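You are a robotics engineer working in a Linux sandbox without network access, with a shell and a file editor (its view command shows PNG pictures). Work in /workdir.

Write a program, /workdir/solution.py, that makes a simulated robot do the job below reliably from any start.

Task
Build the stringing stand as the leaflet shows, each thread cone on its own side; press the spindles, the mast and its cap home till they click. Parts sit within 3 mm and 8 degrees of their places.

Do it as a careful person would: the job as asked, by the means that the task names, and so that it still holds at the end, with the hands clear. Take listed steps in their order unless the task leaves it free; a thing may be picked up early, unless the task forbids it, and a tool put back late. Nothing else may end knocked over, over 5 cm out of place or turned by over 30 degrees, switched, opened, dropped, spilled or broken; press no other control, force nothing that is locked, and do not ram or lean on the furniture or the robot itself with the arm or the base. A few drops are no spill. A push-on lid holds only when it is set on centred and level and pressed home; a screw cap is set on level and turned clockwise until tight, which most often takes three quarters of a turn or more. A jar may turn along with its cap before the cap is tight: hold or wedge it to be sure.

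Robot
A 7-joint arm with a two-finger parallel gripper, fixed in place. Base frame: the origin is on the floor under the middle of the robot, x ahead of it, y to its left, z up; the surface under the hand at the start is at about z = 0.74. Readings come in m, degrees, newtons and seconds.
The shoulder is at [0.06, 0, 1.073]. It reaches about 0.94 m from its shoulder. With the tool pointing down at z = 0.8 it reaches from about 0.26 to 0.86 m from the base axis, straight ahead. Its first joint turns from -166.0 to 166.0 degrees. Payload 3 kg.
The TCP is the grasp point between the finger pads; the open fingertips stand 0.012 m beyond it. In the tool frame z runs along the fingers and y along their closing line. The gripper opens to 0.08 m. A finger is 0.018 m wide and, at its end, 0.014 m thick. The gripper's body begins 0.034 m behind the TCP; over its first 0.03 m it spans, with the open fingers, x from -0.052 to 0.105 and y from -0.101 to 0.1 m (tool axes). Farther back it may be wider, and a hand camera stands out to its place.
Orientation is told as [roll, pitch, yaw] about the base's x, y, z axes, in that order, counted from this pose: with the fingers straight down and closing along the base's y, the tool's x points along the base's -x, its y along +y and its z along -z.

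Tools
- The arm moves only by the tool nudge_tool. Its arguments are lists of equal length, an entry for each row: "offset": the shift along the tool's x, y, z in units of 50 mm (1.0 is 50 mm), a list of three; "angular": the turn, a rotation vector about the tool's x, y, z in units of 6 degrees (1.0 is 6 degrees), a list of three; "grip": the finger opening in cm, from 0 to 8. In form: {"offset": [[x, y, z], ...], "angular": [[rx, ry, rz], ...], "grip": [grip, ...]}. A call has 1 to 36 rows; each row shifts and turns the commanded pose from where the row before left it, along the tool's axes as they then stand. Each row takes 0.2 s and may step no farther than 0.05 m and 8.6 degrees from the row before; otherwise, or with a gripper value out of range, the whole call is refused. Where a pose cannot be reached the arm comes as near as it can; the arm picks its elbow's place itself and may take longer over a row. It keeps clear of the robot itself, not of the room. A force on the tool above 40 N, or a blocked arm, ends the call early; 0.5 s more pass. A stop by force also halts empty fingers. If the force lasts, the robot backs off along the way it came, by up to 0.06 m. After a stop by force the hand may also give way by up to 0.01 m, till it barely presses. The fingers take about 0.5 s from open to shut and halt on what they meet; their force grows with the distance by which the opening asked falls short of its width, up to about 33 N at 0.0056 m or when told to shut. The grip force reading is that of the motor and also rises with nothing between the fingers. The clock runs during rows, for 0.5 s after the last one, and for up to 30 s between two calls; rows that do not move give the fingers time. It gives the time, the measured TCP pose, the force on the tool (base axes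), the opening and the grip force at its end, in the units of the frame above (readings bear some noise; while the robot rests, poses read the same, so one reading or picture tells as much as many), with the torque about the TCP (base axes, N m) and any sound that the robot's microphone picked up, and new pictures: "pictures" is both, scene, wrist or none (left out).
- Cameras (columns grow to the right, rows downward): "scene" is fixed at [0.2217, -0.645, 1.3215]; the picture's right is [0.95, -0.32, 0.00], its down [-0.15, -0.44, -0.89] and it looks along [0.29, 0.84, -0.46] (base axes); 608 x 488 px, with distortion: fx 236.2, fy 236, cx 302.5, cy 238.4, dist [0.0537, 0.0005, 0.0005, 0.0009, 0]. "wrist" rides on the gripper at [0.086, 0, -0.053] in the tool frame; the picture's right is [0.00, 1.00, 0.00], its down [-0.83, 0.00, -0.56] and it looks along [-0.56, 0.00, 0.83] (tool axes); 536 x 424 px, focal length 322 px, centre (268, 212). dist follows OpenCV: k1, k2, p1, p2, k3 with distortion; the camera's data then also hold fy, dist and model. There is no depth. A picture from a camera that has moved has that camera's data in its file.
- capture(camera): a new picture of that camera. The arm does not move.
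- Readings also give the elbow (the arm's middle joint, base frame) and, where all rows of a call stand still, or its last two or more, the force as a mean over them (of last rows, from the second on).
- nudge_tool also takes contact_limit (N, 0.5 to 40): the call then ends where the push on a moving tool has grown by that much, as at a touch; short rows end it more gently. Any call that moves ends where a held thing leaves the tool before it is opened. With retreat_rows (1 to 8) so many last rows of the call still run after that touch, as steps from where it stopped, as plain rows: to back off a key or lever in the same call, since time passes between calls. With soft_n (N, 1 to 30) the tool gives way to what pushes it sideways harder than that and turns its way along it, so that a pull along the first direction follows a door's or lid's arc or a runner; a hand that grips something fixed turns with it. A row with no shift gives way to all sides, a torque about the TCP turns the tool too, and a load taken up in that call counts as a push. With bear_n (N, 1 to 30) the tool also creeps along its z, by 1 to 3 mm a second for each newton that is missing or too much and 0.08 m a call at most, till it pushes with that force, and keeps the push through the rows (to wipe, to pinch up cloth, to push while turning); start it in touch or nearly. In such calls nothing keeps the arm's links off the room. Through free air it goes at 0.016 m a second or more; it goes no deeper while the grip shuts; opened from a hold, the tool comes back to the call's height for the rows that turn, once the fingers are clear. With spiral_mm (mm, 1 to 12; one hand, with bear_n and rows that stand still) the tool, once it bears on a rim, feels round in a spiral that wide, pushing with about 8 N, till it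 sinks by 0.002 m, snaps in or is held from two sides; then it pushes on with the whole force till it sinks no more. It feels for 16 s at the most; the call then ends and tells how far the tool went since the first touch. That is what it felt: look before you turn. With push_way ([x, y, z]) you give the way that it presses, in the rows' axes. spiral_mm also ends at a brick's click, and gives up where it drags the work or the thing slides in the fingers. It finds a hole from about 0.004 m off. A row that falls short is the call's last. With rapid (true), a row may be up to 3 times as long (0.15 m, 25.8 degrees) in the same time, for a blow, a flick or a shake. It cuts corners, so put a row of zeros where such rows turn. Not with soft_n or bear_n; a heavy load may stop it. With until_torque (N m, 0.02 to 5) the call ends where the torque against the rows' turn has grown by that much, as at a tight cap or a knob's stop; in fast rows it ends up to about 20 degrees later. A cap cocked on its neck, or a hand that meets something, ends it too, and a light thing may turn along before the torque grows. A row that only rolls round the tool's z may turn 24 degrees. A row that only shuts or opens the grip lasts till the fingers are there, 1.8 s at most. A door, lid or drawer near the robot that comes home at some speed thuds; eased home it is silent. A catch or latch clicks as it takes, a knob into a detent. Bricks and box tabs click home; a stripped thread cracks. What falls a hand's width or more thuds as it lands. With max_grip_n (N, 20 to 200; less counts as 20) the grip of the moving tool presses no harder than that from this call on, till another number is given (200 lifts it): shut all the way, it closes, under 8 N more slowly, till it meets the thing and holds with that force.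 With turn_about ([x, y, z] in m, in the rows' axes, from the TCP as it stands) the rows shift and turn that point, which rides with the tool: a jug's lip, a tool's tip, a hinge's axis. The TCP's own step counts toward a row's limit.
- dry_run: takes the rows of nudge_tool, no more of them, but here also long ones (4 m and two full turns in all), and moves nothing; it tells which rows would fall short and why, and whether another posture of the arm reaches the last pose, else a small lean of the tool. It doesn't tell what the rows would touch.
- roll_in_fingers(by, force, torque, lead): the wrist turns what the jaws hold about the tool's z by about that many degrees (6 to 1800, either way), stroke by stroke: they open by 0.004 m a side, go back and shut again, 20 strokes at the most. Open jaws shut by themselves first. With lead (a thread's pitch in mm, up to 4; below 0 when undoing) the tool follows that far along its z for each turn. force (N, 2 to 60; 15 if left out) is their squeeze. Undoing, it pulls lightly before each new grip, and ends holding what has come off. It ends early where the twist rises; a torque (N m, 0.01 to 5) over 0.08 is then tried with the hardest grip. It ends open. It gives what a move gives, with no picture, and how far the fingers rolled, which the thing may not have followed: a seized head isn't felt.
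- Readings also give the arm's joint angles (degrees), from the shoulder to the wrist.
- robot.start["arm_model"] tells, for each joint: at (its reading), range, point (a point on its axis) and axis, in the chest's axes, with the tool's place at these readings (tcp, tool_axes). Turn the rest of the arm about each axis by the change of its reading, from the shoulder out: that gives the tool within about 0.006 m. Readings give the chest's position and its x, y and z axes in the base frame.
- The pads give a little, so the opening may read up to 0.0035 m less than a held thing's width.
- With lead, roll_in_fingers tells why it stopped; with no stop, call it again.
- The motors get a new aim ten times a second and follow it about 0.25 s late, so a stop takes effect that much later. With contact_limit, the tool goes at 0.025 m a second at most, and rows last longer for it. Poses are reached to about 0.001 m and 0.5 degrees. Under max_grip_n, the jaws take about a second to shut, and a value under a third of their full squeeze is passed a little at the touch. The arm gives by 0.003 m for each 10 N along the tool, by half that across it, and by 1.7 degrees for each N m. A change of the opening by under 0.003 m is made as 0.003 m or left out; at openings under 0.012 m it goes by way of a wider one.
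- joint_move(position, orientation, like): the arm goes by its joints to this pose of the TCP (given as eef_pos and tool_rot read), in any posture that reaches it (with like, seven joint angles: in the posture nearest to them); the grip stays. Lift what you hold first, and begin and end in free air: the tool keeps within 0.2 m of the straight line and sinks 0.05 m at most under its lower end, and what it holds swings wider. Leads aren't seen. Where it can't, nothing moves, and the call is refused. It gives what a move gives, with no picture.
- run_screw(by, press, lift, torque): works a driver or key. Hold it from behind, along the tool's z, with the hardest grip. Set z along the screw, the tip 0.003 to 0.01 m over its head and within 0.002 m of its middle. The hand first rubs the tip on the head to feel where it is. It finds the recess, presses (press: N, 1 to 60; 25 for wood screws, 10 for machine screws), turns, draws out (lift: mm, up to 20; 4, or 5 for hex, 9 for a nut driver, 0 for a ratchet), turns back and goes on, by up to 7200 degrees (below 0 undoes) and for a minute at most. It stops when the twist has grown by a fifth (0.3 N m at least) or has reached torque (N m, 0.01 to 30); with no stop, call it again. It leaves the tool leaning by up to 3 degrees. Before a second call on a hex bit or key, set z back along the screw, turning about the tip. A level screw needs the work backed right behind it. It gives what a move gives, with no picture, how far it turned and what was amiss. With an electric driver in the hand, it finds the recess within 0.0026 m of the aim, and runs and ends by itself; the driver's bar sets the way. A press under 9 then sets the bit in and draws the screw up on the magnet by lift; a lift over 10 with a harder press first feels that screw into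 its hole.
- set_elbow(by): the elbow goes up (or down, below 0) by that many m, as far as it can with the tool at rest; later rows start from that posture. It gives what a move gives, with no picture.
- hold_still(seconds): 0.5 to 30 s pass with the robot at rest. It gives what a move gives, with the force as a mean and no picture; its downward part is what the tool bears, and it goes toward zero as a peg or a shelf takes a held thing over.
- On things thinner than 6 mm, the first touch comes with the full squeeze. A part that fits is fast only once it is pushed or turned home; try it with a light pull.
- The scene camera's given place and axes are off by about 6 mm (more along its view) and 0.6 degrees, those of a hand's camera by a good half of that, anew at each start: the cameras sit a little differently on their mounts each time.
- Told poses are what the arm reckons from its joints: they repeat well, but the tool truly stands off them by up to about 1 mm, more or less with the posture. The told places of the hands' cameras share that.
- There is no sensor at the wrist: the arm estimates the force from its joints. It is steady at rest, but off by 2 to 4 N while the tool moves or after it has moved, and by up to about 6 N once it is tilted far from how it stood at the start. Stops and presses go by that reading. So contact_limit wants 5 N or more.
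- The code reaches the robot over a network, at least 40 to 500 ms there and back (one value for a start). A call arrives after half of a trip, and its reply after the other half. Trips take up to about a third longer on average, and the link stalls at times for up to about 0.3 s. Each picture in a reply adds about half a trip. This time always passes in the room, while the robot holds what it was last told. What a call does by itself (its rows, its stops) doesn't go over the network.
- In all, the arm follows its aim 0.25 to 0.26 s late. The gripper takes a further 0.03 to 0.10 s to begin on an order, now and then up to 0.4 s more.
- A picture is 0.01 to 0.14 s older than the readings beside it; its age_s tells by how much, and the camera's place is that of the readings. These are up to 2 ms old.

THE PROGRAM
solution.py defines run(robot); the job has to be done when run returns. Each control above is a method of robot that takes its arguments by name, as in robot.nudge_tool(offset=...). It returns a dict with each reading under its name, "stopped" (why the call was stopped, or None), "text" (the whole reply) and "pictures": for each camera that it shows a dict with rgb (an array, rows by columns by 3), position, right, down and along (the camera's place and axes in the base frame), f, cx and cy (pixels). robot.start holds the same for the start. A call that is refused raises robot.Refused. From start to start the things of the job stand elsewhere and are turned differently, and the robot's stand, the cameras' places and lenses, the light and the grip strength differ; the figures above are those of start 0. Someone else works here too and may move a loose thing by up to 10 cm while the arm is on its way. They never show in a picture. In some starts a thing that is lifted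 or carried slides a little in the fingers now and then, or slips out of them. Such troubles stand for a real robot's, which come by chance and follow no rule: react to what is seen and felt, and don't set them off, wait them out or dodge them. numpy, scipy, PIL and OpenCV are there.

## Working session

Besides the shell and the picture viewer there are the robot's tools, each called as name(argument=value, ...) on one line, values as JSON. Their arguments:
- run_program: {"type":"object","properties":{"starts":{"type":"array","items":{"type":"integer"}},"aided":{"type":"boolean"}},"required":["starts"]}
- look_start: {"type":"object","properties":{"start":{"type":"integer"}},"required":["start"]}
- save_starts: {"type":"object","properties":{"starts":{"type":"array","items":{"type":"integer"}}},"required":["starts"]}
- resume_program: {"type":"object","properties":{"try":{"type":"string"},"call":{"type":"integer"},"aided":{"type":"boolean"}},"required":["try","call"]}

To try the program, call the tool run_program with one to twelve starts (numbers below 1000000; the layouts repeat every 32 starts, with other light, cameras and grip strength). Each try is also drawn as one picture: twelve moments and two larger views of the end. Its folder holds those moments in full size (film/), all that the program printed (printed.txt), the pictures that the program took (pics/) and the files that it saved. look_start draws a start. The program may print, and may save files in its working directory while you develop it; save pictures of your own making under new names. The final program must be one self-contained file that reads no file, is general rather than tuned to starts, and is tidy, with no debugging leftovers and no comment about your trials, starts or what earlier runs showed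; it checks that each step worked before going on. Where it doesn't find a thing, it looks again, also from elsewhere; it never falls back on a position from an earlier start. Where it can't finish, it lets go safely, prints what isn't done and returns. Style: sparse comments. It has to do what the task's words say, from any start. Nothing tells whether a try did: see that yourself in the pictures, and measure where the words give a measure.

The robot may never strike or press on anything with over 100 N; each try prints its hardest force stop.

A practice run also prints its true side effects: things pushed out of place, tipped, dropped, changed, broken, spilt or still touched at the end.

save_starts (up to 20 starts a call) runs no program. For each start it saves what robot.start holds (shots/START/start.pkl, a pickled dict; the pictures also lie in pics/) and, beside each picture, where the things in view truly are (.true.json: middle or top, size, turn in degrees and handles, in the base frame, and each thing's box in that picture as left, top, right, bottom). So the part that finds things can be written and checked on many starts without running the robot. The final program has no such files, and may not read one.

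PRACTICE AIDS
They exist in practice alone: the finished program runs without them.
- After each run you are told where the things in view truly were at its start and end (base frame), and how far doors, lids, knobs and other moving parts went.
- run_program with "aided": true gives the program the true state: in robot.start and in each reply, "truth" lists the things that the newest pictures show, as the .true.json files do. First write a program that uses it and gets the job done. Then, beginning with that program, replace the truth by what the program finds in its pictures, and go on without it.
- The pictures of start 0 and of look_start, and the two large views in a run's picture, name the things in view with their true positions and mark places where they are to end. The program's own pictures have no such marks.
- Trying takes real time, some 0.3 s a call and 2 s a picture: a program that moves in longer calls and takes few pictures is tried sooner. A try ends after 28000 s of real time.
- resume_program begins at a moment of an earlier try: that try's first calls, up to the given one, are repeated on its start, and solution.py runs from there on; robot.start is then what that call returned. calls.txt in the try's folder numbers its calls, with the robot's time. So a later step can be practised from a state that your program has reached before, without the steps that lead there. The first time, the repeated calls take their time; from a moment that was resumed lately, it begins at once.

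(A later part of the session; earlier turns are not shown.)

View /workdir/tmp/a.png

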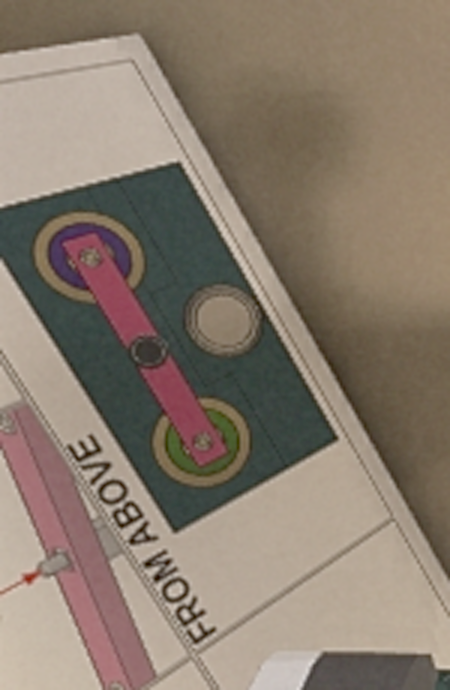

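```bash
cd /workdir && wc -l src/* && cat src/00_head.py src/10_shapes.py
```

```text
  168 src/00_head.py
  104 src/10_shapes.py
  193 src/20_fit.py
  169 src/30_find.py
  269 src/40_arm.py
  234 src/50_bench.py
  240 src/60_plan.py
  485 src/70_job.py
 1862 total
"""Builds the stringing stand: spindles, seats, cones, mast, guide arm, cap and bead cup."""
from collections import namedtuple
from contextlib import suppress
from functools import cached_property
from itertools import chain, groupby, product

import cv2
import numpy as np
from scipy.spatial import ConvexHull
from scipy.spatial.transform import Rotation

TABLE = 0.74
SHOULDER = np.array([0.06, 0.0, 1.073])
UP = np.array([0.0, 0.0, 1.0])


class Trouble(Exception):
    """A step went wrong and has to be taken up again."""


class Slipped(Trouble):
    """The fingers have lost their hold."""


class Awry(Trouble):
    """A part has to be put down and taken anew."""


class Lost(Trouble):
    """A thing is nowhere to be seen."""


# ---------------------------------------------------------------- geometry

def frame(p=(0, 0, 0), R=None):
    T = np.eye(4)
    T[:3, 3] = p
    if R is not None:
        T[:3, :3] = R
    return T


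def turn(axis, degrees):
    return Rotation.from_rotvec(np.radians(degrees) * np.eye(3)["xyz".index(axis)]).as_matrix()


def about(point, rotvec):
    """A turn about a point, by a rotation vector in degrees."""
    return frame(point, Rotation.from_rotvec(rotvec, degrees=True).as_matrix()) @ frame(-point)


def standing(x, y, yaw=0.0, z=TABLE):
    return frame((x, y, z), turn("z", yaw))


def apply(T, points):
    return np.asarray(points) @ T[:3, :3].T + T[:3, 3]


def inverse(T):
    return frame(-T[:3, :3].T @ T[:3, 3], T[:3, :3].T)


def yaw_of(T):
    return azimuth(T[:3, 0])


def tilt_of(T):
    return np.degrees(np.arccos(np.clip(T[2, 2], -1, 1)))


def wrap(degrees, period=360.0):
    return (degrees + period / 2) % period - period / 2


def bearing(p):
    return azimuth(p[..., :2] - SHOULDER[:2])


def radius(p):
    return np.hypot(p[..., 0] - SHOULDER[0], p[..., 1])


def unit(v):
    return v / (np.linalg.norm(v, axis=-1, keepdims=True) + 1e-12)


def heading(degrees, slope=0.0):
    return polar(np.cos(slope), degrees, np.sin(slope)) - SHOULDER * [1, 1, 0]


def azimuth(v):
    return np.degrees(np.arctan2(v[..., 1], v[..., 0]))


def polar(r, degrees, z):
    a = np.radians(degrees)
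    return np.stack(np.broadcast_arrays(SHOULDER[0] + r * np.cos(a), r * np.sin(a), z), -1)


def apart(a, b):
    return float(np.hypot(a[0] - b[0], a[1] - b[1]))


def circle(r, z, x=0.0, y=0.0, n=32):
    a = np.arange(n) * 2 * np.pi / n
    return np.stack([x + r * np.cos(a), y + r * np.sin(a), np.full(n, z)], 1)


def rectangle(x0, x1, y0, y1, z):
    return np.array([[x0, y0, z], [x1, y0, z], [x1, y1, z], [x0, y1, z]], float)


def lattice(xs, ys, zs):
    return np.stack(np.meshgrid(xs, ys, zs, indexing="ij"), -1).reshape(-1, 3).astype(float)


class Solid:
    """A convex piece of a thing."""

    def __init__(self, points):
        self.points = points
        self.planes = np.unique(ConvexHull(points).equations.round(7), axis=0)
        self.middle = (points.min(0) + points.max(0)) / 2
        self.half = points.max(0) - self.middle

    def distance(self, points):
        """About how far the points are from this wedge, box or turned piece."""
        if len(self.points) < 8:
            return (points @ self.planes[:, :3].T + self.planes[:, 3]).max(1)
        d = np.abs(points - self.middle)
        if len(self.points) > 8:
            d[:, 0], d[:, 1] = np.hypot(d[:, 0], d[:, 1]), -1
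        d -= self.half
        return np.linalg.norm(np.maximum(d, 0), axis=1) + np.minimum(d.max(1), 0)

    def hides(self, eye, points):
        """Which lines of sight from eye to the points pass through this piece."""
        normals, offsets = self.planes[:, :3], self.planes[:, 3] + 0.0003
        start = normals @ eye + offsets
        rate = (points - eye) @ normals.T
        cross = -start / np.where(np.abs(rate) < 1e-12, 1e-12, rate)
        enter = np.where(rate <= -1e-12, cross, 0).max(1)
        leave = np.where(rate > -1e-12, cross, 1).min(1)
        return enter < leave


def box(x0, x1, y0, y1, z0, z1):
    return Solid(np.vstack([rectangle(x0, x1, y0, y1, z0), rectangle(x0, x1, y0, y1, z1)]))


def post(half, z0, z1):
    return box(-half, half, -half, half, z0, z1)


def lathe(*profile):
    return Solid(np.vstack([circle(r, z) for r, z in profile]))


class Shape:
    """Convex pieces, closed lines that show on its faces (at z = 0 from below), and points that show its colour."""

    def __init__(self, solids, marks=(), core=None):
        self.solids, self.marks, self.core = solids, marks, core
        self.points = np.vstack([s.points for s in solids] or marks)
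        self.low, self.high = self.points.min(0), self.points.max(0)
        self.middle = (self.low + self.high) / 2
        self.size = np.linalg.norm(self.points - self.middle, axis=1).max()


# ---------------------------------------------------------------- the things, each with its foot at the origin

DECK, SOCKET_X, SOCKET_Y, RING_Y = 0.026, 0.07, 0.02, -0.035


def on_leaflet(points):
    """From across and up the leaning page to the leaflet's frame."""
    return points @ turn("x", 63.5).T


SHAPES = {
    "leaflet": Shape([Solid(np.array([[x, y, z] for x in (-0.21, 0.21)
                                      for y, z in ((0.001, 0.002), (0.132, 0.265), (0.193, 0.002))]))],
                     [on_leaflet(rectangle(0.041, 0.162, 0.0155, 0.084, 0.0005))],
                     on_leaflet(lattice([-0.19, -0.16, -0.04, -0.015, 0.015, 0.03, 0.175, 0.195], [0.02, 0.07], 0))),
    "base": Shape([box(-0.115, 0.115, -0.065, 0.065, 0.001, 0.0068), box(-0.115, 0.115, 0, 0.065, 0.001, DECK),
                   box(-0.115, -0.0363, -0.0198, 0.001, 0.001, DECK), box(0.0363, 0.115, -0.0198, 0.001, 0.001, DECK),
                   Solid(np.vstack([circle(0.0272, z, 0, RING_Y) for z in (0.0068, 0.0153)]))],
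                  [np.array([[side * x, y, DECK] for side in (-1, 1)
                             for x, y in [(0.115, 0.065), (0.115, -0.0198), (0.0363, -0.0198), (0.0363, 0)][::side]]),
                   rectangle(-0.0053, 0.0053, SOCKET_Y - 0.0053, SOCKET_Y + 0.0053, DECK)]
                  + [circle(0.0048, DECK, side * SOCKET_X, SOCKET_Y, 16) for side in (-1, 1)]
                  + [circle(r, 0.0153, 0, RING_Y) for r in (0.0272, 0.0236)],
                  lattice([-0.1, -0.045, 0.045, 0.1], [-0.05, 0, 0.05], 0.005)),
    "block": Shape([box(-0.085, 0.085, -0.035, 0.035, 0, 0.028)], [rectangle(-0.085, 0.085, -0.035, 0.035, 0.028)],
                   lattice([-0.072, -0.028, 0.028, 0.072], [-0.022, 0, 0.022], 0.024)),
    "spindle": Shape([lathe((0.003, 0), (0.0044, 0.002), (0.0044, 0.0153)),
                      lathe((0.0066, 0.0153), (0.0066, 0.093), (0.003, 0.1013))], [circle(0.003, 0.1013, n=12)],
                     lattice(0, 0, np.linspace(0.025, 0.09, 6))),
    "mast": Shape([post(0.0046, 0, 0.017), post(0.0073, 0.017, 0.1778), post(0.005, 0.1778, 0.1878),
                   lathe((0.0036, 0.1878), (0.0036, 0.197), (0.0027, 0.199))],
                  [rectangle(-0.0073, 0.0073, -0.0073, 0.0073, 0.1778), rectangle(-0.005, 0.005, -0.005, 0.005, 0.1878)],
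                  lattice(0, 0, np.linspace(0.025, 0.17, 8))),
    "seat": Shape([lathe((0.0279, 0), (0.0281, 0.01)), lathe((0.0177, 0.01), (0.0097, 0.0216))],
                  [circle(0.0281, 0.01), circle(0.0072, 0.0216, n=16), circle(0.0072, 0, n=16)], circle(0.02, 0.008, n=10)),
    "arm": Shape([box(-0.085, 0.085, -0.011, 0.011, 0, 0.012)],
                 [rectangle(-0.0054, 0.0054, -0.0054, 0.0054, z) for z in (0.012, 0)]
                 + [circle(r, z, side * SOCKET_X, n=16) for side in (-1, 1)
                    for r, z in ((0.0063, 0.0123), (0.0029, 0.0123), (0.0042, 0), (0.0029, 0))],
                 lattice([-0.055, -0.035, -0.015, 0.015, 0.035, 0.055], [-0.003, 0.003], 0.01)),
    "cap": Shape([lathe((0.012, 0), (0.012, 0.0155), (0.0092, 0.0186))],
                 [circle(0.0092, 0.0186), circle(0.0037, 0, n=12)],
                 lattice([-0.004, 0.004], [-0.004, 0.004], [0.006, 0.013])),
    "cup": Shape([lathe((0.022, 0), (0.022, 0.0108)), lathe((0.0209, 0.006), (0.0259, 0.0157), (0.0261, 0.0261))],
                 [circle(0.0261, 0.0261), circle(0.0246, 0.0272), circle(0.0229, 0.0261), circle(0.022, 0)],
                 circle(0.017, 0.016, n=10)),
}
WALL = Shape([box(0, 1.1, -0.05, 0.05, 0, 1)], core=np.zeros((1, 3)))
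SHAPES["lime"] = SHAPES["violet"] = Shape(
    [lathe((0.0296, 0), (0.0313, 0.0043), (0.023, 0.0146)), lathe((0.0228, 0.0126), (0.0232, 0.0981), (0.0148, 0.11)),
     lathe((0.0148, 0.108), (0.0131, 0.1172))], [circle(0.0131, 0.1172)],
    np.vstack([circle(0.0195, z, n=6) for z in (0.04, 0.07, 0.095)]))

# Log colour against the table's (red less green, blue less green, brightness) and how far it may stray.
CHANNELS, WHITE = np.array([[1, -1, 0], [0, -1, 1], [1 / 3] * 3]), np.log(260)
PAINT = {
    "leaflet": ((-0.09, 0.2, 0.15), (0.1, 0.1, 0.6)),
    "base": ((-0.52, 0.3, -0.45), (0.2, 0.2, 0.7)),
    "lime": ((-0.62, -1.4, -1.0), (0.3, 0.5, 0.9)),
    "violet": ((0.5, 1.35, -0.9), (0.3, 0.45, 0.9)),
    "arm": ((0.68, 0.62, -0.05), (0.28, 0.25, 0.7)),
    "block": ((0.17, -0.17, -0.2), (0.09, 0.14, 0.6)),
    "seat": ((-0.13, 0.27, -1.1), (0.13, 0.14, 0.5)),
    "cap": ((-0.13, 0.26, -0.95), (0.13, 0.14, 0.5)),
    "cup": ((-0.08, 0.16, 0.15), (0.09, 0.1, 0.5)),
    "spindle": ((-0.06, 0.13, 0.05), (0.12, 0.14, 0.6)),
    "mast": ((-0.08, 0.2, -0.1), (0.2, 0.3, 1.0)),
}
PERIOD = {"leaflet": 360, "base": 360, "block": 180, "arm": 180, "mast": 90}

# The tilts at which a part can come to rest.
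TILTS = {"spindle": (0, 90), "mast": (0, 90), "lime": (0, 95), "violet": (0, 95), "seat": (0, 90, 180), "arm": (0,),
         "cap": (0, 90, 180), "cup": (0, 76, 180)}


def resting(kind, tilt, axis="y"):
    """A part's pose on a level top, tilted that far, with its middle over the origin."""
    shape, R = SHAPES[kind], turn(axis, tilt)
    return frame(-(R @ shape.middle) * [1, 1, 0] - UP * (shape.points @ R[2]).min(), R)


RESTS = {kind: [resting(kind, tilt) for tilt in tilts] for kind, tilts in TILTS.items()}
RESTS["arm"].append(resting("arm", 90, "x"))


def finger(side):
    """A finger's pieces, in the tool's axes from the face of its pad."""
    pad = [(0, 0.0094), (0.014, 0.0094), (0, -0.0061), (0.0078, -0.0061), (0.0135, -0.0061)]
    stem = [(0.0082, -0.0061), (0.0145, -0.0061), (0.017, -0.024), (0.026, -0.024), (0.017, -0.04), (0.028, -0.04)]
    return Shape([Solid(np.array([[x, side * y, z] for x in (-0.0076, front) for y, z in piece]))
                  for front, piece in ((0.0088, pad), (0.0096, stem))])


def pad_borders(side):
    """The lines that bound a finger's black pad, in the tool's axes turned over."""
    lines = [[(8.8, 1.5, 9.4), (8.8, 8.4, 9.4)], [(8.9, 9.35, 7.8), (9.1, 9.35, -4.8)],
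             [(7.9, 7.95, -6.2), (-5.9, 7.95, -6.2)], [(-7.65, 7, -6.25), (-7.65, 1.9, -6.25)]]
    return Shape([], list(np.array(lines) * [-0.001, 0.001 * side, -0.001]))


FINGERS = {side: finger(side) for side in (-1, 1)}
PAD_BORDERS = {side: pad_borders(side) for side in (-1, 1)}
```

```bash
cd /workdir && cat src/50_bench.py
```

```text
# ---------------------------------------------------------------- what stands where

WANTED = {"leaflet": 1, "base": 1, "lime": 1, "violet": 1, "arm": 1, "seat": 2, "block": 1, "cap": 1, "cup": 1}
LEAST_MERIT = 0.15
IN_BLOCK = [("spindle", frame((-0.055, 0, 0.013))), ("spindle", frame((0, 0, 0.013))), ("mast", frame((0.055, 0, 0.011)))]


class Thing:
    """Its place is told in its carrier's frame, or in the robot's if it lies loose."""

    def __init__(self, kind, place, carrier=None):
        self.kind, self.shape, self.place, self.carrier = kind, SHAPES[kind], place, carrier
        self.gripped = None
        self.fell = self.missed = False
        self.tries = 0

    @property
    def pose(self):
        return self.place if self.carrier is None else self.carrier.frame @ self.place

    frame = pose

    @property
    def middle(self):
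        return apply(self.pose, self.shape.middle)


def models(things):
    return [(thing.shape, thing.pose) for thing in things]


class Bench:
    def __init__(self, arm):
        self.arm = arm
        self.things = []
        self.mount = np.zeros(6)
        self.table = None
        self.ahead = 0.0
        self.walls = []

    def of(self, kind):
        return [thing for thing in self.things if thing.kind == kind]

    def on(self, carrier):
        return [thing for thing in self.things if thing.carrier is carrier]

    def riders(self, thing):
        return [(rider.shape, rider.place) for rider in self.on(thing)]

    def others(self, *but):
        return models(thing for thing in self.things if thing not in but) + self.walls

    def missing(self):
        return [kind for kind, count in WANTED.items() if len(self.of(kind)) < count]

    def look(self):
        picture = self.arm.robot.capture(camera="wrist")["pictures"]["wrist"]
        return View(picture, self.arm.tool, self.arm.opening, self.mount)

    def colour(self, view, kind, T, seen):
        """How well these points of a thing's core match its paint."""
        shape = SHAPES[kind]
        pixels = view.project(apply(T, shape.core[seen]))
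        inner, glare = sample(view.level, pixels), sample(view.glare(self.table), pixels)
        around = np.median(sample(view.level, view.project(surround(view, shape, T))), 0)
        return max(likeness(inner, table, kind, glare).mean() for table in (self.table, around))

    def judge(self, view, kind, T, blockers, riders=()):
        """The share of a thing in sight, its merit in this picture, and its pose. Riders are told in its frame."""
        riders = [(shape, T @ place) for shape, place in riders]
        seen = view.sees(apply(T, SHAPES[kind].core), [*blockers, *riders])
        if seen.mean() < 0.3:
            return 0.0, 0.0, T
        support, T = refine(view, kind, T, blockers, riders)
        return seen.mean(), support * self.colour(view, kind, T, seen), T

    def locate(self, views, kind, blockers, centre=None, riders=()):
        """The pose on the table that these pictures agree on best, or None."""
        found = [f for view in views for f in search(view, kind, self.table, blockers, np.eye(4), centre)]
        found = [(merit, T) for merit, T in sorted(found, key=lambda f: -f[0]) if merit > 0.08 and not any(
            min(s.distance(apply(inverse(U) @ T, SHAPES[kind].core)).min() for s in shape.solids) < 0.003
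            for shape, U in blockers)]
        best = (LEAST_MERIT, None)
        for merit, T in found[:6]:
            for T in [T, T @ frame(R=turn("z", 180))] if riders else [T]:
                shares, merits, poses = zip(*[self.judge(view, kind, T, blockers, riders) for view in views])
                weights = np.square(shares)
                agreed = np.sqrt(merit * np.dot(weights, merits) / (weights.sum() + 0.2))
                if agreed > best[0]:
                    best = (agreed, poses[np.argmax(weights * merits)])
        return best[1]

    def take_stock(self, views):
        for kind in self.missing():
            riders = [(SHAPES[rider], place) for rider, place in IN_BLOCK] if kind == "block" else ()
            while kind in self.missing() and (T := self.locate(views, kind, self.others(), riders=riders)) is not None:
                thing = Thing(kind, T)
                self.things += [thing] + [Thing(rider, place, thing) for rider, place in IN_BLOCK if riders]

    def fence(self):
        """Takes the table's middle from where the things stand, and the room to end a little beyond them."""
        places = np.array([thing.middle for thing in self.things])
        self.ahead = (bearing(places).min() + bearing(places).max()) / 2
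        half = np.abs((places - SHOULDER) @ heading(self.ahead + 90)).max() + 0.25
        self.walls = [(WALL, standing(*SHOULDER[:2], self.ahead) @ frame((0, side * half, 0))) for side in (-1, 1)]

    def check(self, view, thing):
        """Brings a loose thing's place up to date. False if it isn't there, None if this picture can't tell."""
        share, merit, T = self.judge(view, thing.kind, thing.pose, self.others(thing, *self.on(thing)), self.riders(thing))
        if share < 0.5:
            return None
        if merit > LEAST_MERIT:
            thing.place = T
        return bool(merit > LEAST_MERIT)

    def find_again(self, view, thing, nearby):
        """Searches a picture for a loose thing, and takes the find unless the known place fits better."""
        others, riders = self.others(thing, *self.on(thing)), self.riders(thing)
        T = self.locate([view], thing.kind, others, thing.middle if nearby else None, riders)
        if T is not None:
            fits = [self.judge(view, thing.kind, U, others, riders) for U in (T, thing.pose)]
            thing.place = max(fits, key=lambda fit: fit[1])[2]
        return T is not None

    def agreement(self, views, part, T):
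        """How well these pictures bear out a part's own outline at this pose, and its merit against other poses."""
        others, found = self.others(part), [(0.55, 0, 0, 0)]
        neighbours = models(thing for thing in self.things
                            if thing is not part and apart(thing.middle, T[:3, 3]) < thing.shape.size + 0.2)
        for view in views:
            core = apply(T, part.shape.core)
            seen = view.sees(core, others) & view.is_free(core)
            points, normals = outline(view, part.shape, T, others)
            pixels = view.project(apply(T, points))
            own = view.is_free(apply(T, points)) & ~runs_along(view, pixels, normals, neighbours)
            if seen.mean() > 0.3 and own.sum() > 10:
                offsets, weights = find_edges(view, pixels[own], normals[own], 1.5)
                met = weights * np.exp(-offsets ** 2)
                found.append((seen.mean(), met.mean(), self.colour(view, part.kind, T, seen), (met - 0.2).sum()))
        shares, supports, colours, explained = np.transpose(found)
        support, colour = np.average([supports, colours], 1, shares ** 2)
        return support, support * np.sqrt(colour) * explained.sum()

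    def sightings(self, views, part, centre, reach, height=0.012):
        """Poses round a spot, of any height and tilt, at which the pictures may show a fallen part."""
        leaflet = self.of("leaflet")[0]
        blockers = self.others(part, *self.of("base"), *self.of("block"))
        # The leaflet's white margin looks like a rod that lies in front of it.
        for view in views:
            view.free &= ~view.covered([(leaflet.shape, leaflet.pose @ frame((0, -0.006, 0)))])
        found = []
        for view, rest in product(views, RESTS[part.kind]):
            for merit, T in search(view, part.kind, self.table, blockers, frame(UP * height) @ rest, centre, reach, 0.12):
                match, T = raise_along_sight(view, views, part.shape, T)
                found.append((match ** 3 * merit, T))
        distinct = []
        for _, T in sorted(found, key=lambda f: -f[0]):
            if all(np.linalg.norm(T[:3, 2:] - U[:3, 2:], axis=0) @ [0.02, 1] > 0.005 for U in distinct):
                distinct.append(T)
        return distinct[:8]

    def find_fallen(self, views, part, starts, strictly=False):
        """Fits a part from each of these poses and keeps the best that rests on something. False if none is borne out."""
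        others, rated = self.others(part), []
        least_support, least_merit, slack = (0.24, 80 * part.shape.size, 0.007) if strictly else (0.18, 0, 0.03)
        for T in (fit_freely(views, part.shape, start, others) for start in starts):
            support, merit = self.agreement(views, part, T)
            afloat = min(apply(T, part.shape.points)[:, 2].min() - TABLE, max(room_around(part.shape, T, others), 0))
            if support > least_support and merit > least_merit:
                rated.append((merit / (1 + (afloat / slack) ** 2), T))
        if rated:
            part.place = max(rated, key=lambda fit: fit[0])[1]
        return bool(rated)

    def tell_ends(self, near, far, part):
        """Settles by near pictures just how a fallen part lies, and which end is which."""
        T, views = part.pose, near + far
        turned = about(part.middle, 180 * heading(azimuth(T[:3, 2]) + 90)) @ T
        height = apply(T, part.shape.points)[:, 2].min() - TABLE
        starts = [T, raise_along_sight(views[0], views, part.shape, turned)[1]]
        found = self.find_fallen(views, part, starts + self.sightings(near, part, part.middle, 0.03, height), strictly=True)
        off = min((tilt - tilt_of(part.pose) for tilt in TILTS[part.kind]), key=abs)
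        if abs(off) < 1.5:
            part.place = about(part.middle, off * heading(azimuth(part.pose[:3, 2]) + 90)) @ part.pose
        return found

    def calibrate(self, views, base):
        """Finds how the camera truly sits on the hand, from the base seen from several sides and then the fingers too."""
        def scene(v, with_pads=False):
            for view in views:
                view.remount(v[3:])
            pads = [pad for view in views for pad in view.pads()] if with_pads else []
            return [(view, SHAPES["base"], base @ standing(*v[:3], 0), []) for view in views] + pads

        spread = [0.01, 0.01, 2] + [0.004] * 6
        v = fit_edges(scene, spread, (12, 9, 6, 4, 2.5, 1.5))[0]
        v, support = fit_edges(lambda v: scene(v, True), spread, (7, 5, 3, 2, 1.5, 1.5), start=v)
        if support > 0.45:
            self.mount = v[3:]
        return support > 0.45

    def fit_base(self, view):
        """The base's pose in a near picture, with its height left a little free, or None if it isn't there."""
        base = self.of("base")[0]
        riders = self.on(base)
        rest = self.others(base, *riders)

        def scene(v):
            T = base.place @ standing(*v)
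            members = [(base.shape, T)] + [(rider.shape, T @ rider.place) for rider in riders]
            return [(view, shape, U, members + rest) for shape, U in members]

        near = [*best_shift(view, base.shape, base.place, models(riders) + rest)[:2] @ base.place[:2, :2], 0, 0]
        fits = [fit_edges(scene, [0.003, 0.003, 1, 0.001], (8, 5, 3, 2, 1.5)),
                fit_edges(scene, [0.006, 0.006, 1, 0.001], (5, 3, 2, 1.5), near)]
        v, support = fits[fits[1][1] > fits[0][1] + 0.03]
        return base.place @ standing(*v) if support > 0.3 else None

    def fit_near(self, view, thing):
        """Where a near picture shows a thing, within some millimetres of its known place."""
        others = self.others(thing)
        starts = [thing.pose, frame(best_shift(view, thing.shape, thing.pose, others)) @ thing.pose]
        return max((refine(view, thing.kind, T, others, slack=0.002) for T in starts), key=lambda fit: fit[0])

    def fit_held(self, view, part):
        """Brings the place of a part in the fingers up to date; it may have slid or swung."""
        support, part.place = fit_in_hand(view, part.shape, part.gripped, 1)
        starts = slid_places(view, part.shape, part.place)
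        better, place = max((fit_in_hand(view, part.shape, start, 3) for start in starts), key=lambda fit: fit[0])
        if better > support + 0.07:
            support, part.place, part.gripped = better, place, place
        return support
```

```bash
cd /workdir && cat src/60_plan.py
```

```text
# ---------------------------------------------------------------- choosing grips

# The width between the pads, the height of the grip, and how far the fingertips keep above the foot.
Grip = namedtuple("Grip", "width height toe")
GRIPS = {"spindle": Grip(0.013, 0.079, 0), "mast": Grip(0.0148, 0.17, 0), "seat": Grip(0.056, 0.005, 0.002),
         "lime": Grip(0.046, 0.091, 0), "violet": Grip(0.046, 0.091, 0), "arm": Grip(0.022, 0.006, 0.002),
         "cap": Grip(0.024, 0.009, 0.004), "cup": Grip(0.051, 0.02, 0.0115), "base": Grip(0.065, 0.02, 0.017)}
PITCHES = np.arange(-35, 56, 5.0)
HOVER = 0.03
SPARE = 0.012
# The tilts at which a part may be let go: it settles upright, or on its side.
LAYINGS = {"spindle": (0, 90), "mast": (0, 90), "lime": (0, 10, 95), "violet": (0, 10, 95), "seat": (0, 20, 90, 95),
           "arm": (0,), "cap": (0, 20, 90, 110), "cup": (0, 20, 76, 100)}

# A part's place on the base, how far above it the part enters, where it is let go, and whether it clicks.
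Step = namedtuple("Step", "name kind place entry drop clicks")


def on_deck(side, z):
    return frame((side * SOCKET_X, SOCKET_Y, z))


# The leaflet's steps. Seen from the cup's side, the lime cone stands on the left.
SIDES = (("lime", -1), ("violet", 1))
STEPS = ([Step(f"spindle for the {cone} cone", "spindle", on_deck(side, 0.011), 0.015, 0, True) for cone, side in SIDES]
         + [Step(f"seat for the {cone} cone", "seat", on_deck(side, DECK), 0.086, 0.043, False) for cone, side in SIDES]
         + [Step(f"{cone} cone", cone, on_deck(side, 0.037), 0.075, 0, False) for cone, side in SIDES]
         + [Step("mast", "mast", on_deck(0, 0.009), 0.017, 0, True),
            Step("guide arm", "arm", on_deck(0, 0.187), 0.021, 0, False),
            Step("mast cap", "cap", on_deck(0, 0.199), 0.009, 0, True),
            Step("bead cup", "cup", frame((0, RING_Y, 0.006)), 0.0093, 0, False)])


def stand_at(T, steps):
    return [(SHAPES["base"], T)] + [(SHAPES[step.kind], T @ step.place) for step in steps]


def tool_at(pose):
    return frame(pose[:3], orientation(pose[3], pose[4]))


def squared(kind, lines):
    """Directions in a thing's frame, turned to the nearest along which the pads can hold it."""
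    angles = azimuth(lines)
    return heading(angles - wrap(angles - 90, min(PERIOD[kind], 180)) if kind in PERIOD else angles)


def closings(kind, T, skew=4):
    """The yaws within the wrist's range at which the pads meet a thing less askew than that, and how askew."""
    ahead = bearing(T[:3, 3])
    square = azimuth(T[:3, 1]) - 90 if kind in PERIOD else azimuth(T[:3, 2]) if 3 < tilt_of(T) < 177 else ahead
    yaws = ahead + wrap(square - ahead, 6) + np.arange(-126, 217, 6)
    lines = heading(yaws + 90) @ T[:3, :3]
    askew = np.degrees(np.arccos((lines * squared(kind, lines)).sum(1).clip(-1, 1)))
    return yaws[askew < skew], askew[askew < skew]


def rise_over(shape, T, pose):
    """How far the hand rises from its grip till the fingertips are well over the thing."""
    return max(apply(T, shape.points)[:, 2].max() - pose[2], 0.008) + HOVER


def grip_point(kind):
    return np.array([0, 0.0325 * (kind == "base"), GRIPS[kind].height])


def held_by(tool, kind, T):
    """A thing's place in the tool's frame once the pads have squared and centred it, and the opening that passes it."""
    place = inverse(tool) @ T
    skew = np.cross(place[:3, :3] @ squared(kind, place[1, :3]), [0, 1, 0])
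    place = about(np.zeros(3), np.degrees(skew)) @ place
    aside = apply(place, grip_point(kind))[1]
    opening = GRIPS[kind].width + SPARE + 2 * abs(aside) + 0.02 * np.linalg.norm(skew)
    return frame((0, -aside, 0)) @ place, min(opening, 0.08)


def tip_reach(R, direction):
    """How far the fingertips stand beyond the TCP that way."""
    return np.maximum(0.012 * R[:, :, 2] @ direction, 0) + 0.0095 * np.abs(R[:, :, 0] @ direction)


def grasps(thing, yaws, pitch, offset=(0, 0, 0)):
    """The poses in which the hand closes on a thing, with the fingertips clear of its foot and of what it lies on."""
    grip, axis, R = GRIPS[thing.kind], thing.pose[:3, 2], orientation(yaws, pitch)
    point, height = apply(thing.pose, grip_point(thing.kind) + offset), grip.height + offset[2]
    end = height if axis[2] > 0 else thing.shape.high[2] - height
    underside = point[2] - 1 / max(abs(axis[2]) / end, 2 * np.hypot(*axis[:2]) / grip.width)
    points = point + np.maximum(grip.toe + tip_reach(R, -axis) - height, 0)[:, None] * axis
    points[:, 2] = np.maximum(points[:, 2], underside + 0.0015 + tip_reach(R, -UP))
    return np.column_stack([points, yaws, np.full(len(yaws), pitch)])


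def placing(held, target, yaw):
    """The pose with this yaw that brings a part, held thus in the tool's frame, to the target."""
    lean = np.arctan2(heading(yaw) @ target[:3, 2], target[2, 2])
    pitch = wrap(np.degrees(np.arctan2(held[0, 2], -held[2, 2]) + lean))
    return np.array([*(target[:3, 3] - orientation(yaw, pitch) @ held[:3, 3]), yaw, pitch])


def aligned_yaw(held, target):
    return yaw_of(target) - yaw_of(tool_at(placing(held, target, 0)) @ held)


def awkwardness(poses):
    return ((poses[:, 3] - bearing(poses) - 20) / 150) ** 2 + ((poses[:, 4] - 15) / 25) ** 2


def can_stand(held):
    """Whether a turn of the hand stands a part up that is held thus, with its foot in the camera's sight."""
    foot = held[:3, 3] - CAMERA
    return abs(placing(held, np.eye(4), 0)[4] - 3) < 61 and foot[0] < -0.05 * foot[2]


def best_placing(kind, held, target, rise, obstacles):
    """The cost and the pose in which a held part is best brought to the target."""
    if tilt_of(target) == 0 and not can_stand(held):
        return np.inf, None
    poses = np.array([placing(held, target, yaw) for yaw in closings(kind, target, 1)[0]]).reshape(-1, 5)
    poses = poses[np.abs(poses[:, 4] - 3) < 61]
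    if len(poses) == 0:
        return np.inf, None
    costs = strain(poses, rise, min(GRIPS[kind].width + SPARE, 0.08), obstacles) + awkwardness(poses)
    return costs.min(), poses[costs.argmin()]


def grip_offsets(thing, anywhere):
    """Where along a thing, and how far aside and above, the hand may also close on it."""
    offsets = [(0, 0, 0)]
    if thing.kind == "arm":
        # Next to an obstacle the hand stands aside, and one finger draws the bar in.
        offsets = lattice((0, -0.06, 0.06) if anywhere else 0, (0, -0.024, 0.024), 0)
    elif thing.kind in ("spindle", "mast") and anywhere:
        offsets = lattice(0, 0, np.linspace(0, 0.025 - GRIPS[thing.kind].height, 4))
    lifts = [0] + [0.0015] * thing.fell + [0.006, 0.01] * (thing.fell and anywhere and thing.kind in ("cap", "cup"))
    return product(offsets, lifts)


def grasp_options(thing, obstacles, anywhere=False):
    """Yields the cost and the pose of the best grasps for each pitch; anywhere, also those that only serve to move it."""
    body = hand_balls(0.08)
    body = np.vstack([body[body[:, 2] < -0.03], [*CAMERA, 0.035]])
    yaws, askew = closings(thing.kind, thing.pose, 20 if anywhere and thing.fell else 4)
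    for pitch in sorted(PITCHES, key=lambda pitch: abs(pitch - 15)) if len(yaws) else ():
        for offset, lift in grip_offsets(thing, anywhere):
            poses = raised(grasps(thing, yaws, pitch, offset), lift)
            opening = held_by(tool_at(poses[askew.argmin()]), thing.kind, thing.pose)[1]
            costs = strain(poses, rise_over(thing.shape, thing.pose, poses[0]), opening, obstacles) + awkwardness(poses)
            costs += askew + 2000 * lift + 200 * np.abs(offset[:2]).sum()
            costs[clearance(poses, body, models([thing]))[0].min(1) < 0.001] = np.inf
            towards = heading(yaws) @ thing.pose[:3, 2] > 0
            sides = [np.where(towards == way, costs, np.inf) for way in (True, False)]
            for side in [costs] if tilt_of(thing.pose) < 4 else sides:
                if side.min() < np.inf:
                    yield side.min(), poses[side.argmin()]


def best_transfer(thing, options, target, rise, obstacles):
    """Of these grasps the one from which a thing is best brought to the target, after its cost."""
    best = (np.inf, None)
    for cost, grasp in sorted(options, key=lambda option: option[0]):
        if cost < best[0]:
            cost += best_placing(thing.kind, held_by(tool_at(grasp), thing.kind, thing.pose)[0], target, rise, obstacles)[0]
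            if cost < best[0]:
                best = (cost, grasp)
    return best


def cup_reaches(base, obstacles, at_most=20):
    """Whether the hand gets at the cup's ring once the stand is built at this pose."""
    cup, step = Thing("cup", standing(0.5, 0)), STEPS[-1]
    obstacles = obstacles + stand_at(base, STEPS[:-1])
    holds = (held_by(tool_at(grasps(cup, [0], pitch)[0]), "cup", cup.pose)[0] for pitch in (-20, 55, -25, -15, -30, 50))
    return any(best_placing("cup", held, base @ step.place, step.entry + HOVER, obstacles)[0] < at_most for held in holds)


def base_slide(base, others, lasting):
    """The grasp and the end pose of the shortest slide that brings the cup's ring within reach, or None."""
    options = sorted(grasp_options(base, others), key=lambda option: option[0])[:4]
    ticks = np.arange(-0.18, 0.181, 0.02)
    changes = sorted(lattice(ticks, ticks, (0, -10, 10, -20, 20, -35, 35)), key=lambda v: np.linalg.norm(v * [1, 1, 0.002]))
    for room, (x, y, yaw) in product((0.03, 0.015), changes):
        T = standing(base.pose[0, 3] + x, base.pose[1, 3] + y, yaw_of(base.pose) + yaw)
        # The grip holds against the twist only while the base also slides along.
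        if abs(yaw) > 300 * np.hypot(x, y) or not 0.43 < radius(T[:3, 3]) < 0.66:
            continue
        if not (room_around(base.shape, T, others) > room and cup_reaches(T, lasting, 17)):
            continue
        for _, grasp in options:
            way = between(grasp, carried(grasp, T @ inverse(base.pose)), 0.01)
            held = inverse(tool_at(grasp)) @ base.pose
            if strain(way, 0.04, 0.08, others).max() < np.inf and all(
                    room_around(base.shape, tool_at(pose) @ held, others) > 0.008 for pose in way):
                return grasp, way[-1]
    return None


def drag_plan(part, others):
    """The pose in which the shut fingertips rest on a low part, and the shift that draws it into the open, or None."""
    def merit(way):
        room = room_around(part.shape, frame(way + UP * 0.004) @ part.pose, others)
        return min(room, 0.02) + 0.2 * abs(way @ part.pose[:3, 2]) + min(radius(top + way) - 0.42, 0)

    top = np.array([*part.middle[:2], apply(part.pose, part.shape.points)[:, 2].max()])
    ways, leads = circle(0.03, 0, n=12), (0, 0.15, 0.25)
    yaws, pitches = bearing(top) + np.arange(-105, 200, 15), (0, 15, -15, 28, -28)
    if part.kind == "arm" and tilt_of(part.pose) > 45:
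        # A bar on edge slides under flat fingertips, but their edge, set a little ahead, draws it over.
        yaws, pitches = azimuth(part.pose[:3, 2]) + np.arange(-360, 361, 180), (20, -20, 28, -28)
        ways, leads = 0.018 * heading(yaws[:2]), (0.12,)
    yaws, pitches, _ = lattice(yaws, pitches, 0).T
    R = orientation(yaws, pitches)
    lowest = 0.012 * R[:, :, 2] - 0.009 * R[:, :, 0] * np.sign(pitches)[:, None]
    for way, lead in product(sorted(ways, key=merit, reverse=True)[:4], leads) if top[2] < TABLE + 0.07 else ():
        poses = np.column_stack([top + lead * way - lowest, yaws, pitches])
        costs = sum(strain(poses + [*way * share, 0, 0], HOVER, 0, others) for share in (0, 1)) + (pitches / 10) ** 2
        if costs.min() < np.inf:
            return poses[costs.argmin()], way
    return None


def rightable(part, obstacles):
    """Whether a lying part can be gripped so that a turn of the hand stands it up."""
    return any(can_stand(held_by(tool_at(grasp), part.kind, part.pose)[0])
               for _, grasp in grasp_options(part, obstacles, anywhere=True))


def layings(part, others, base, ahead):
    """Yields poses in which to put a part down, clear and within easy reach: upright first, then leaning, then lying."""
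    obstacles = others + stand_at(base.pose, STEPS)
    spots = lattice(np.arange(0.4, 0.67, 0.04), ahead + np.arange(-24, 25, 4), 0)
    for tilt in LAYINGS[part.kind]:
        for way in (180, 135, -135, 90, -90, 0) if tilt else (0,):
            poses = [standing(*polar(*spot)[:2], spot[1] + way) @ resting(part.kind, tilt) for spot in spots]
            rooms = [(room_around(part.shape, T, obstacles), T) for T in poses]
            rooms.sort(key=lambda spot: apart(spot[1][:3, 3], part.middle) - 10 * min(spot[0], 0.11))
            for room, T in rooms[:8 if tilt else None]:
                if room > 0.02 and (tilt < 45 or rightable(Thing(part.kind, T), others)):
                    yield T
```

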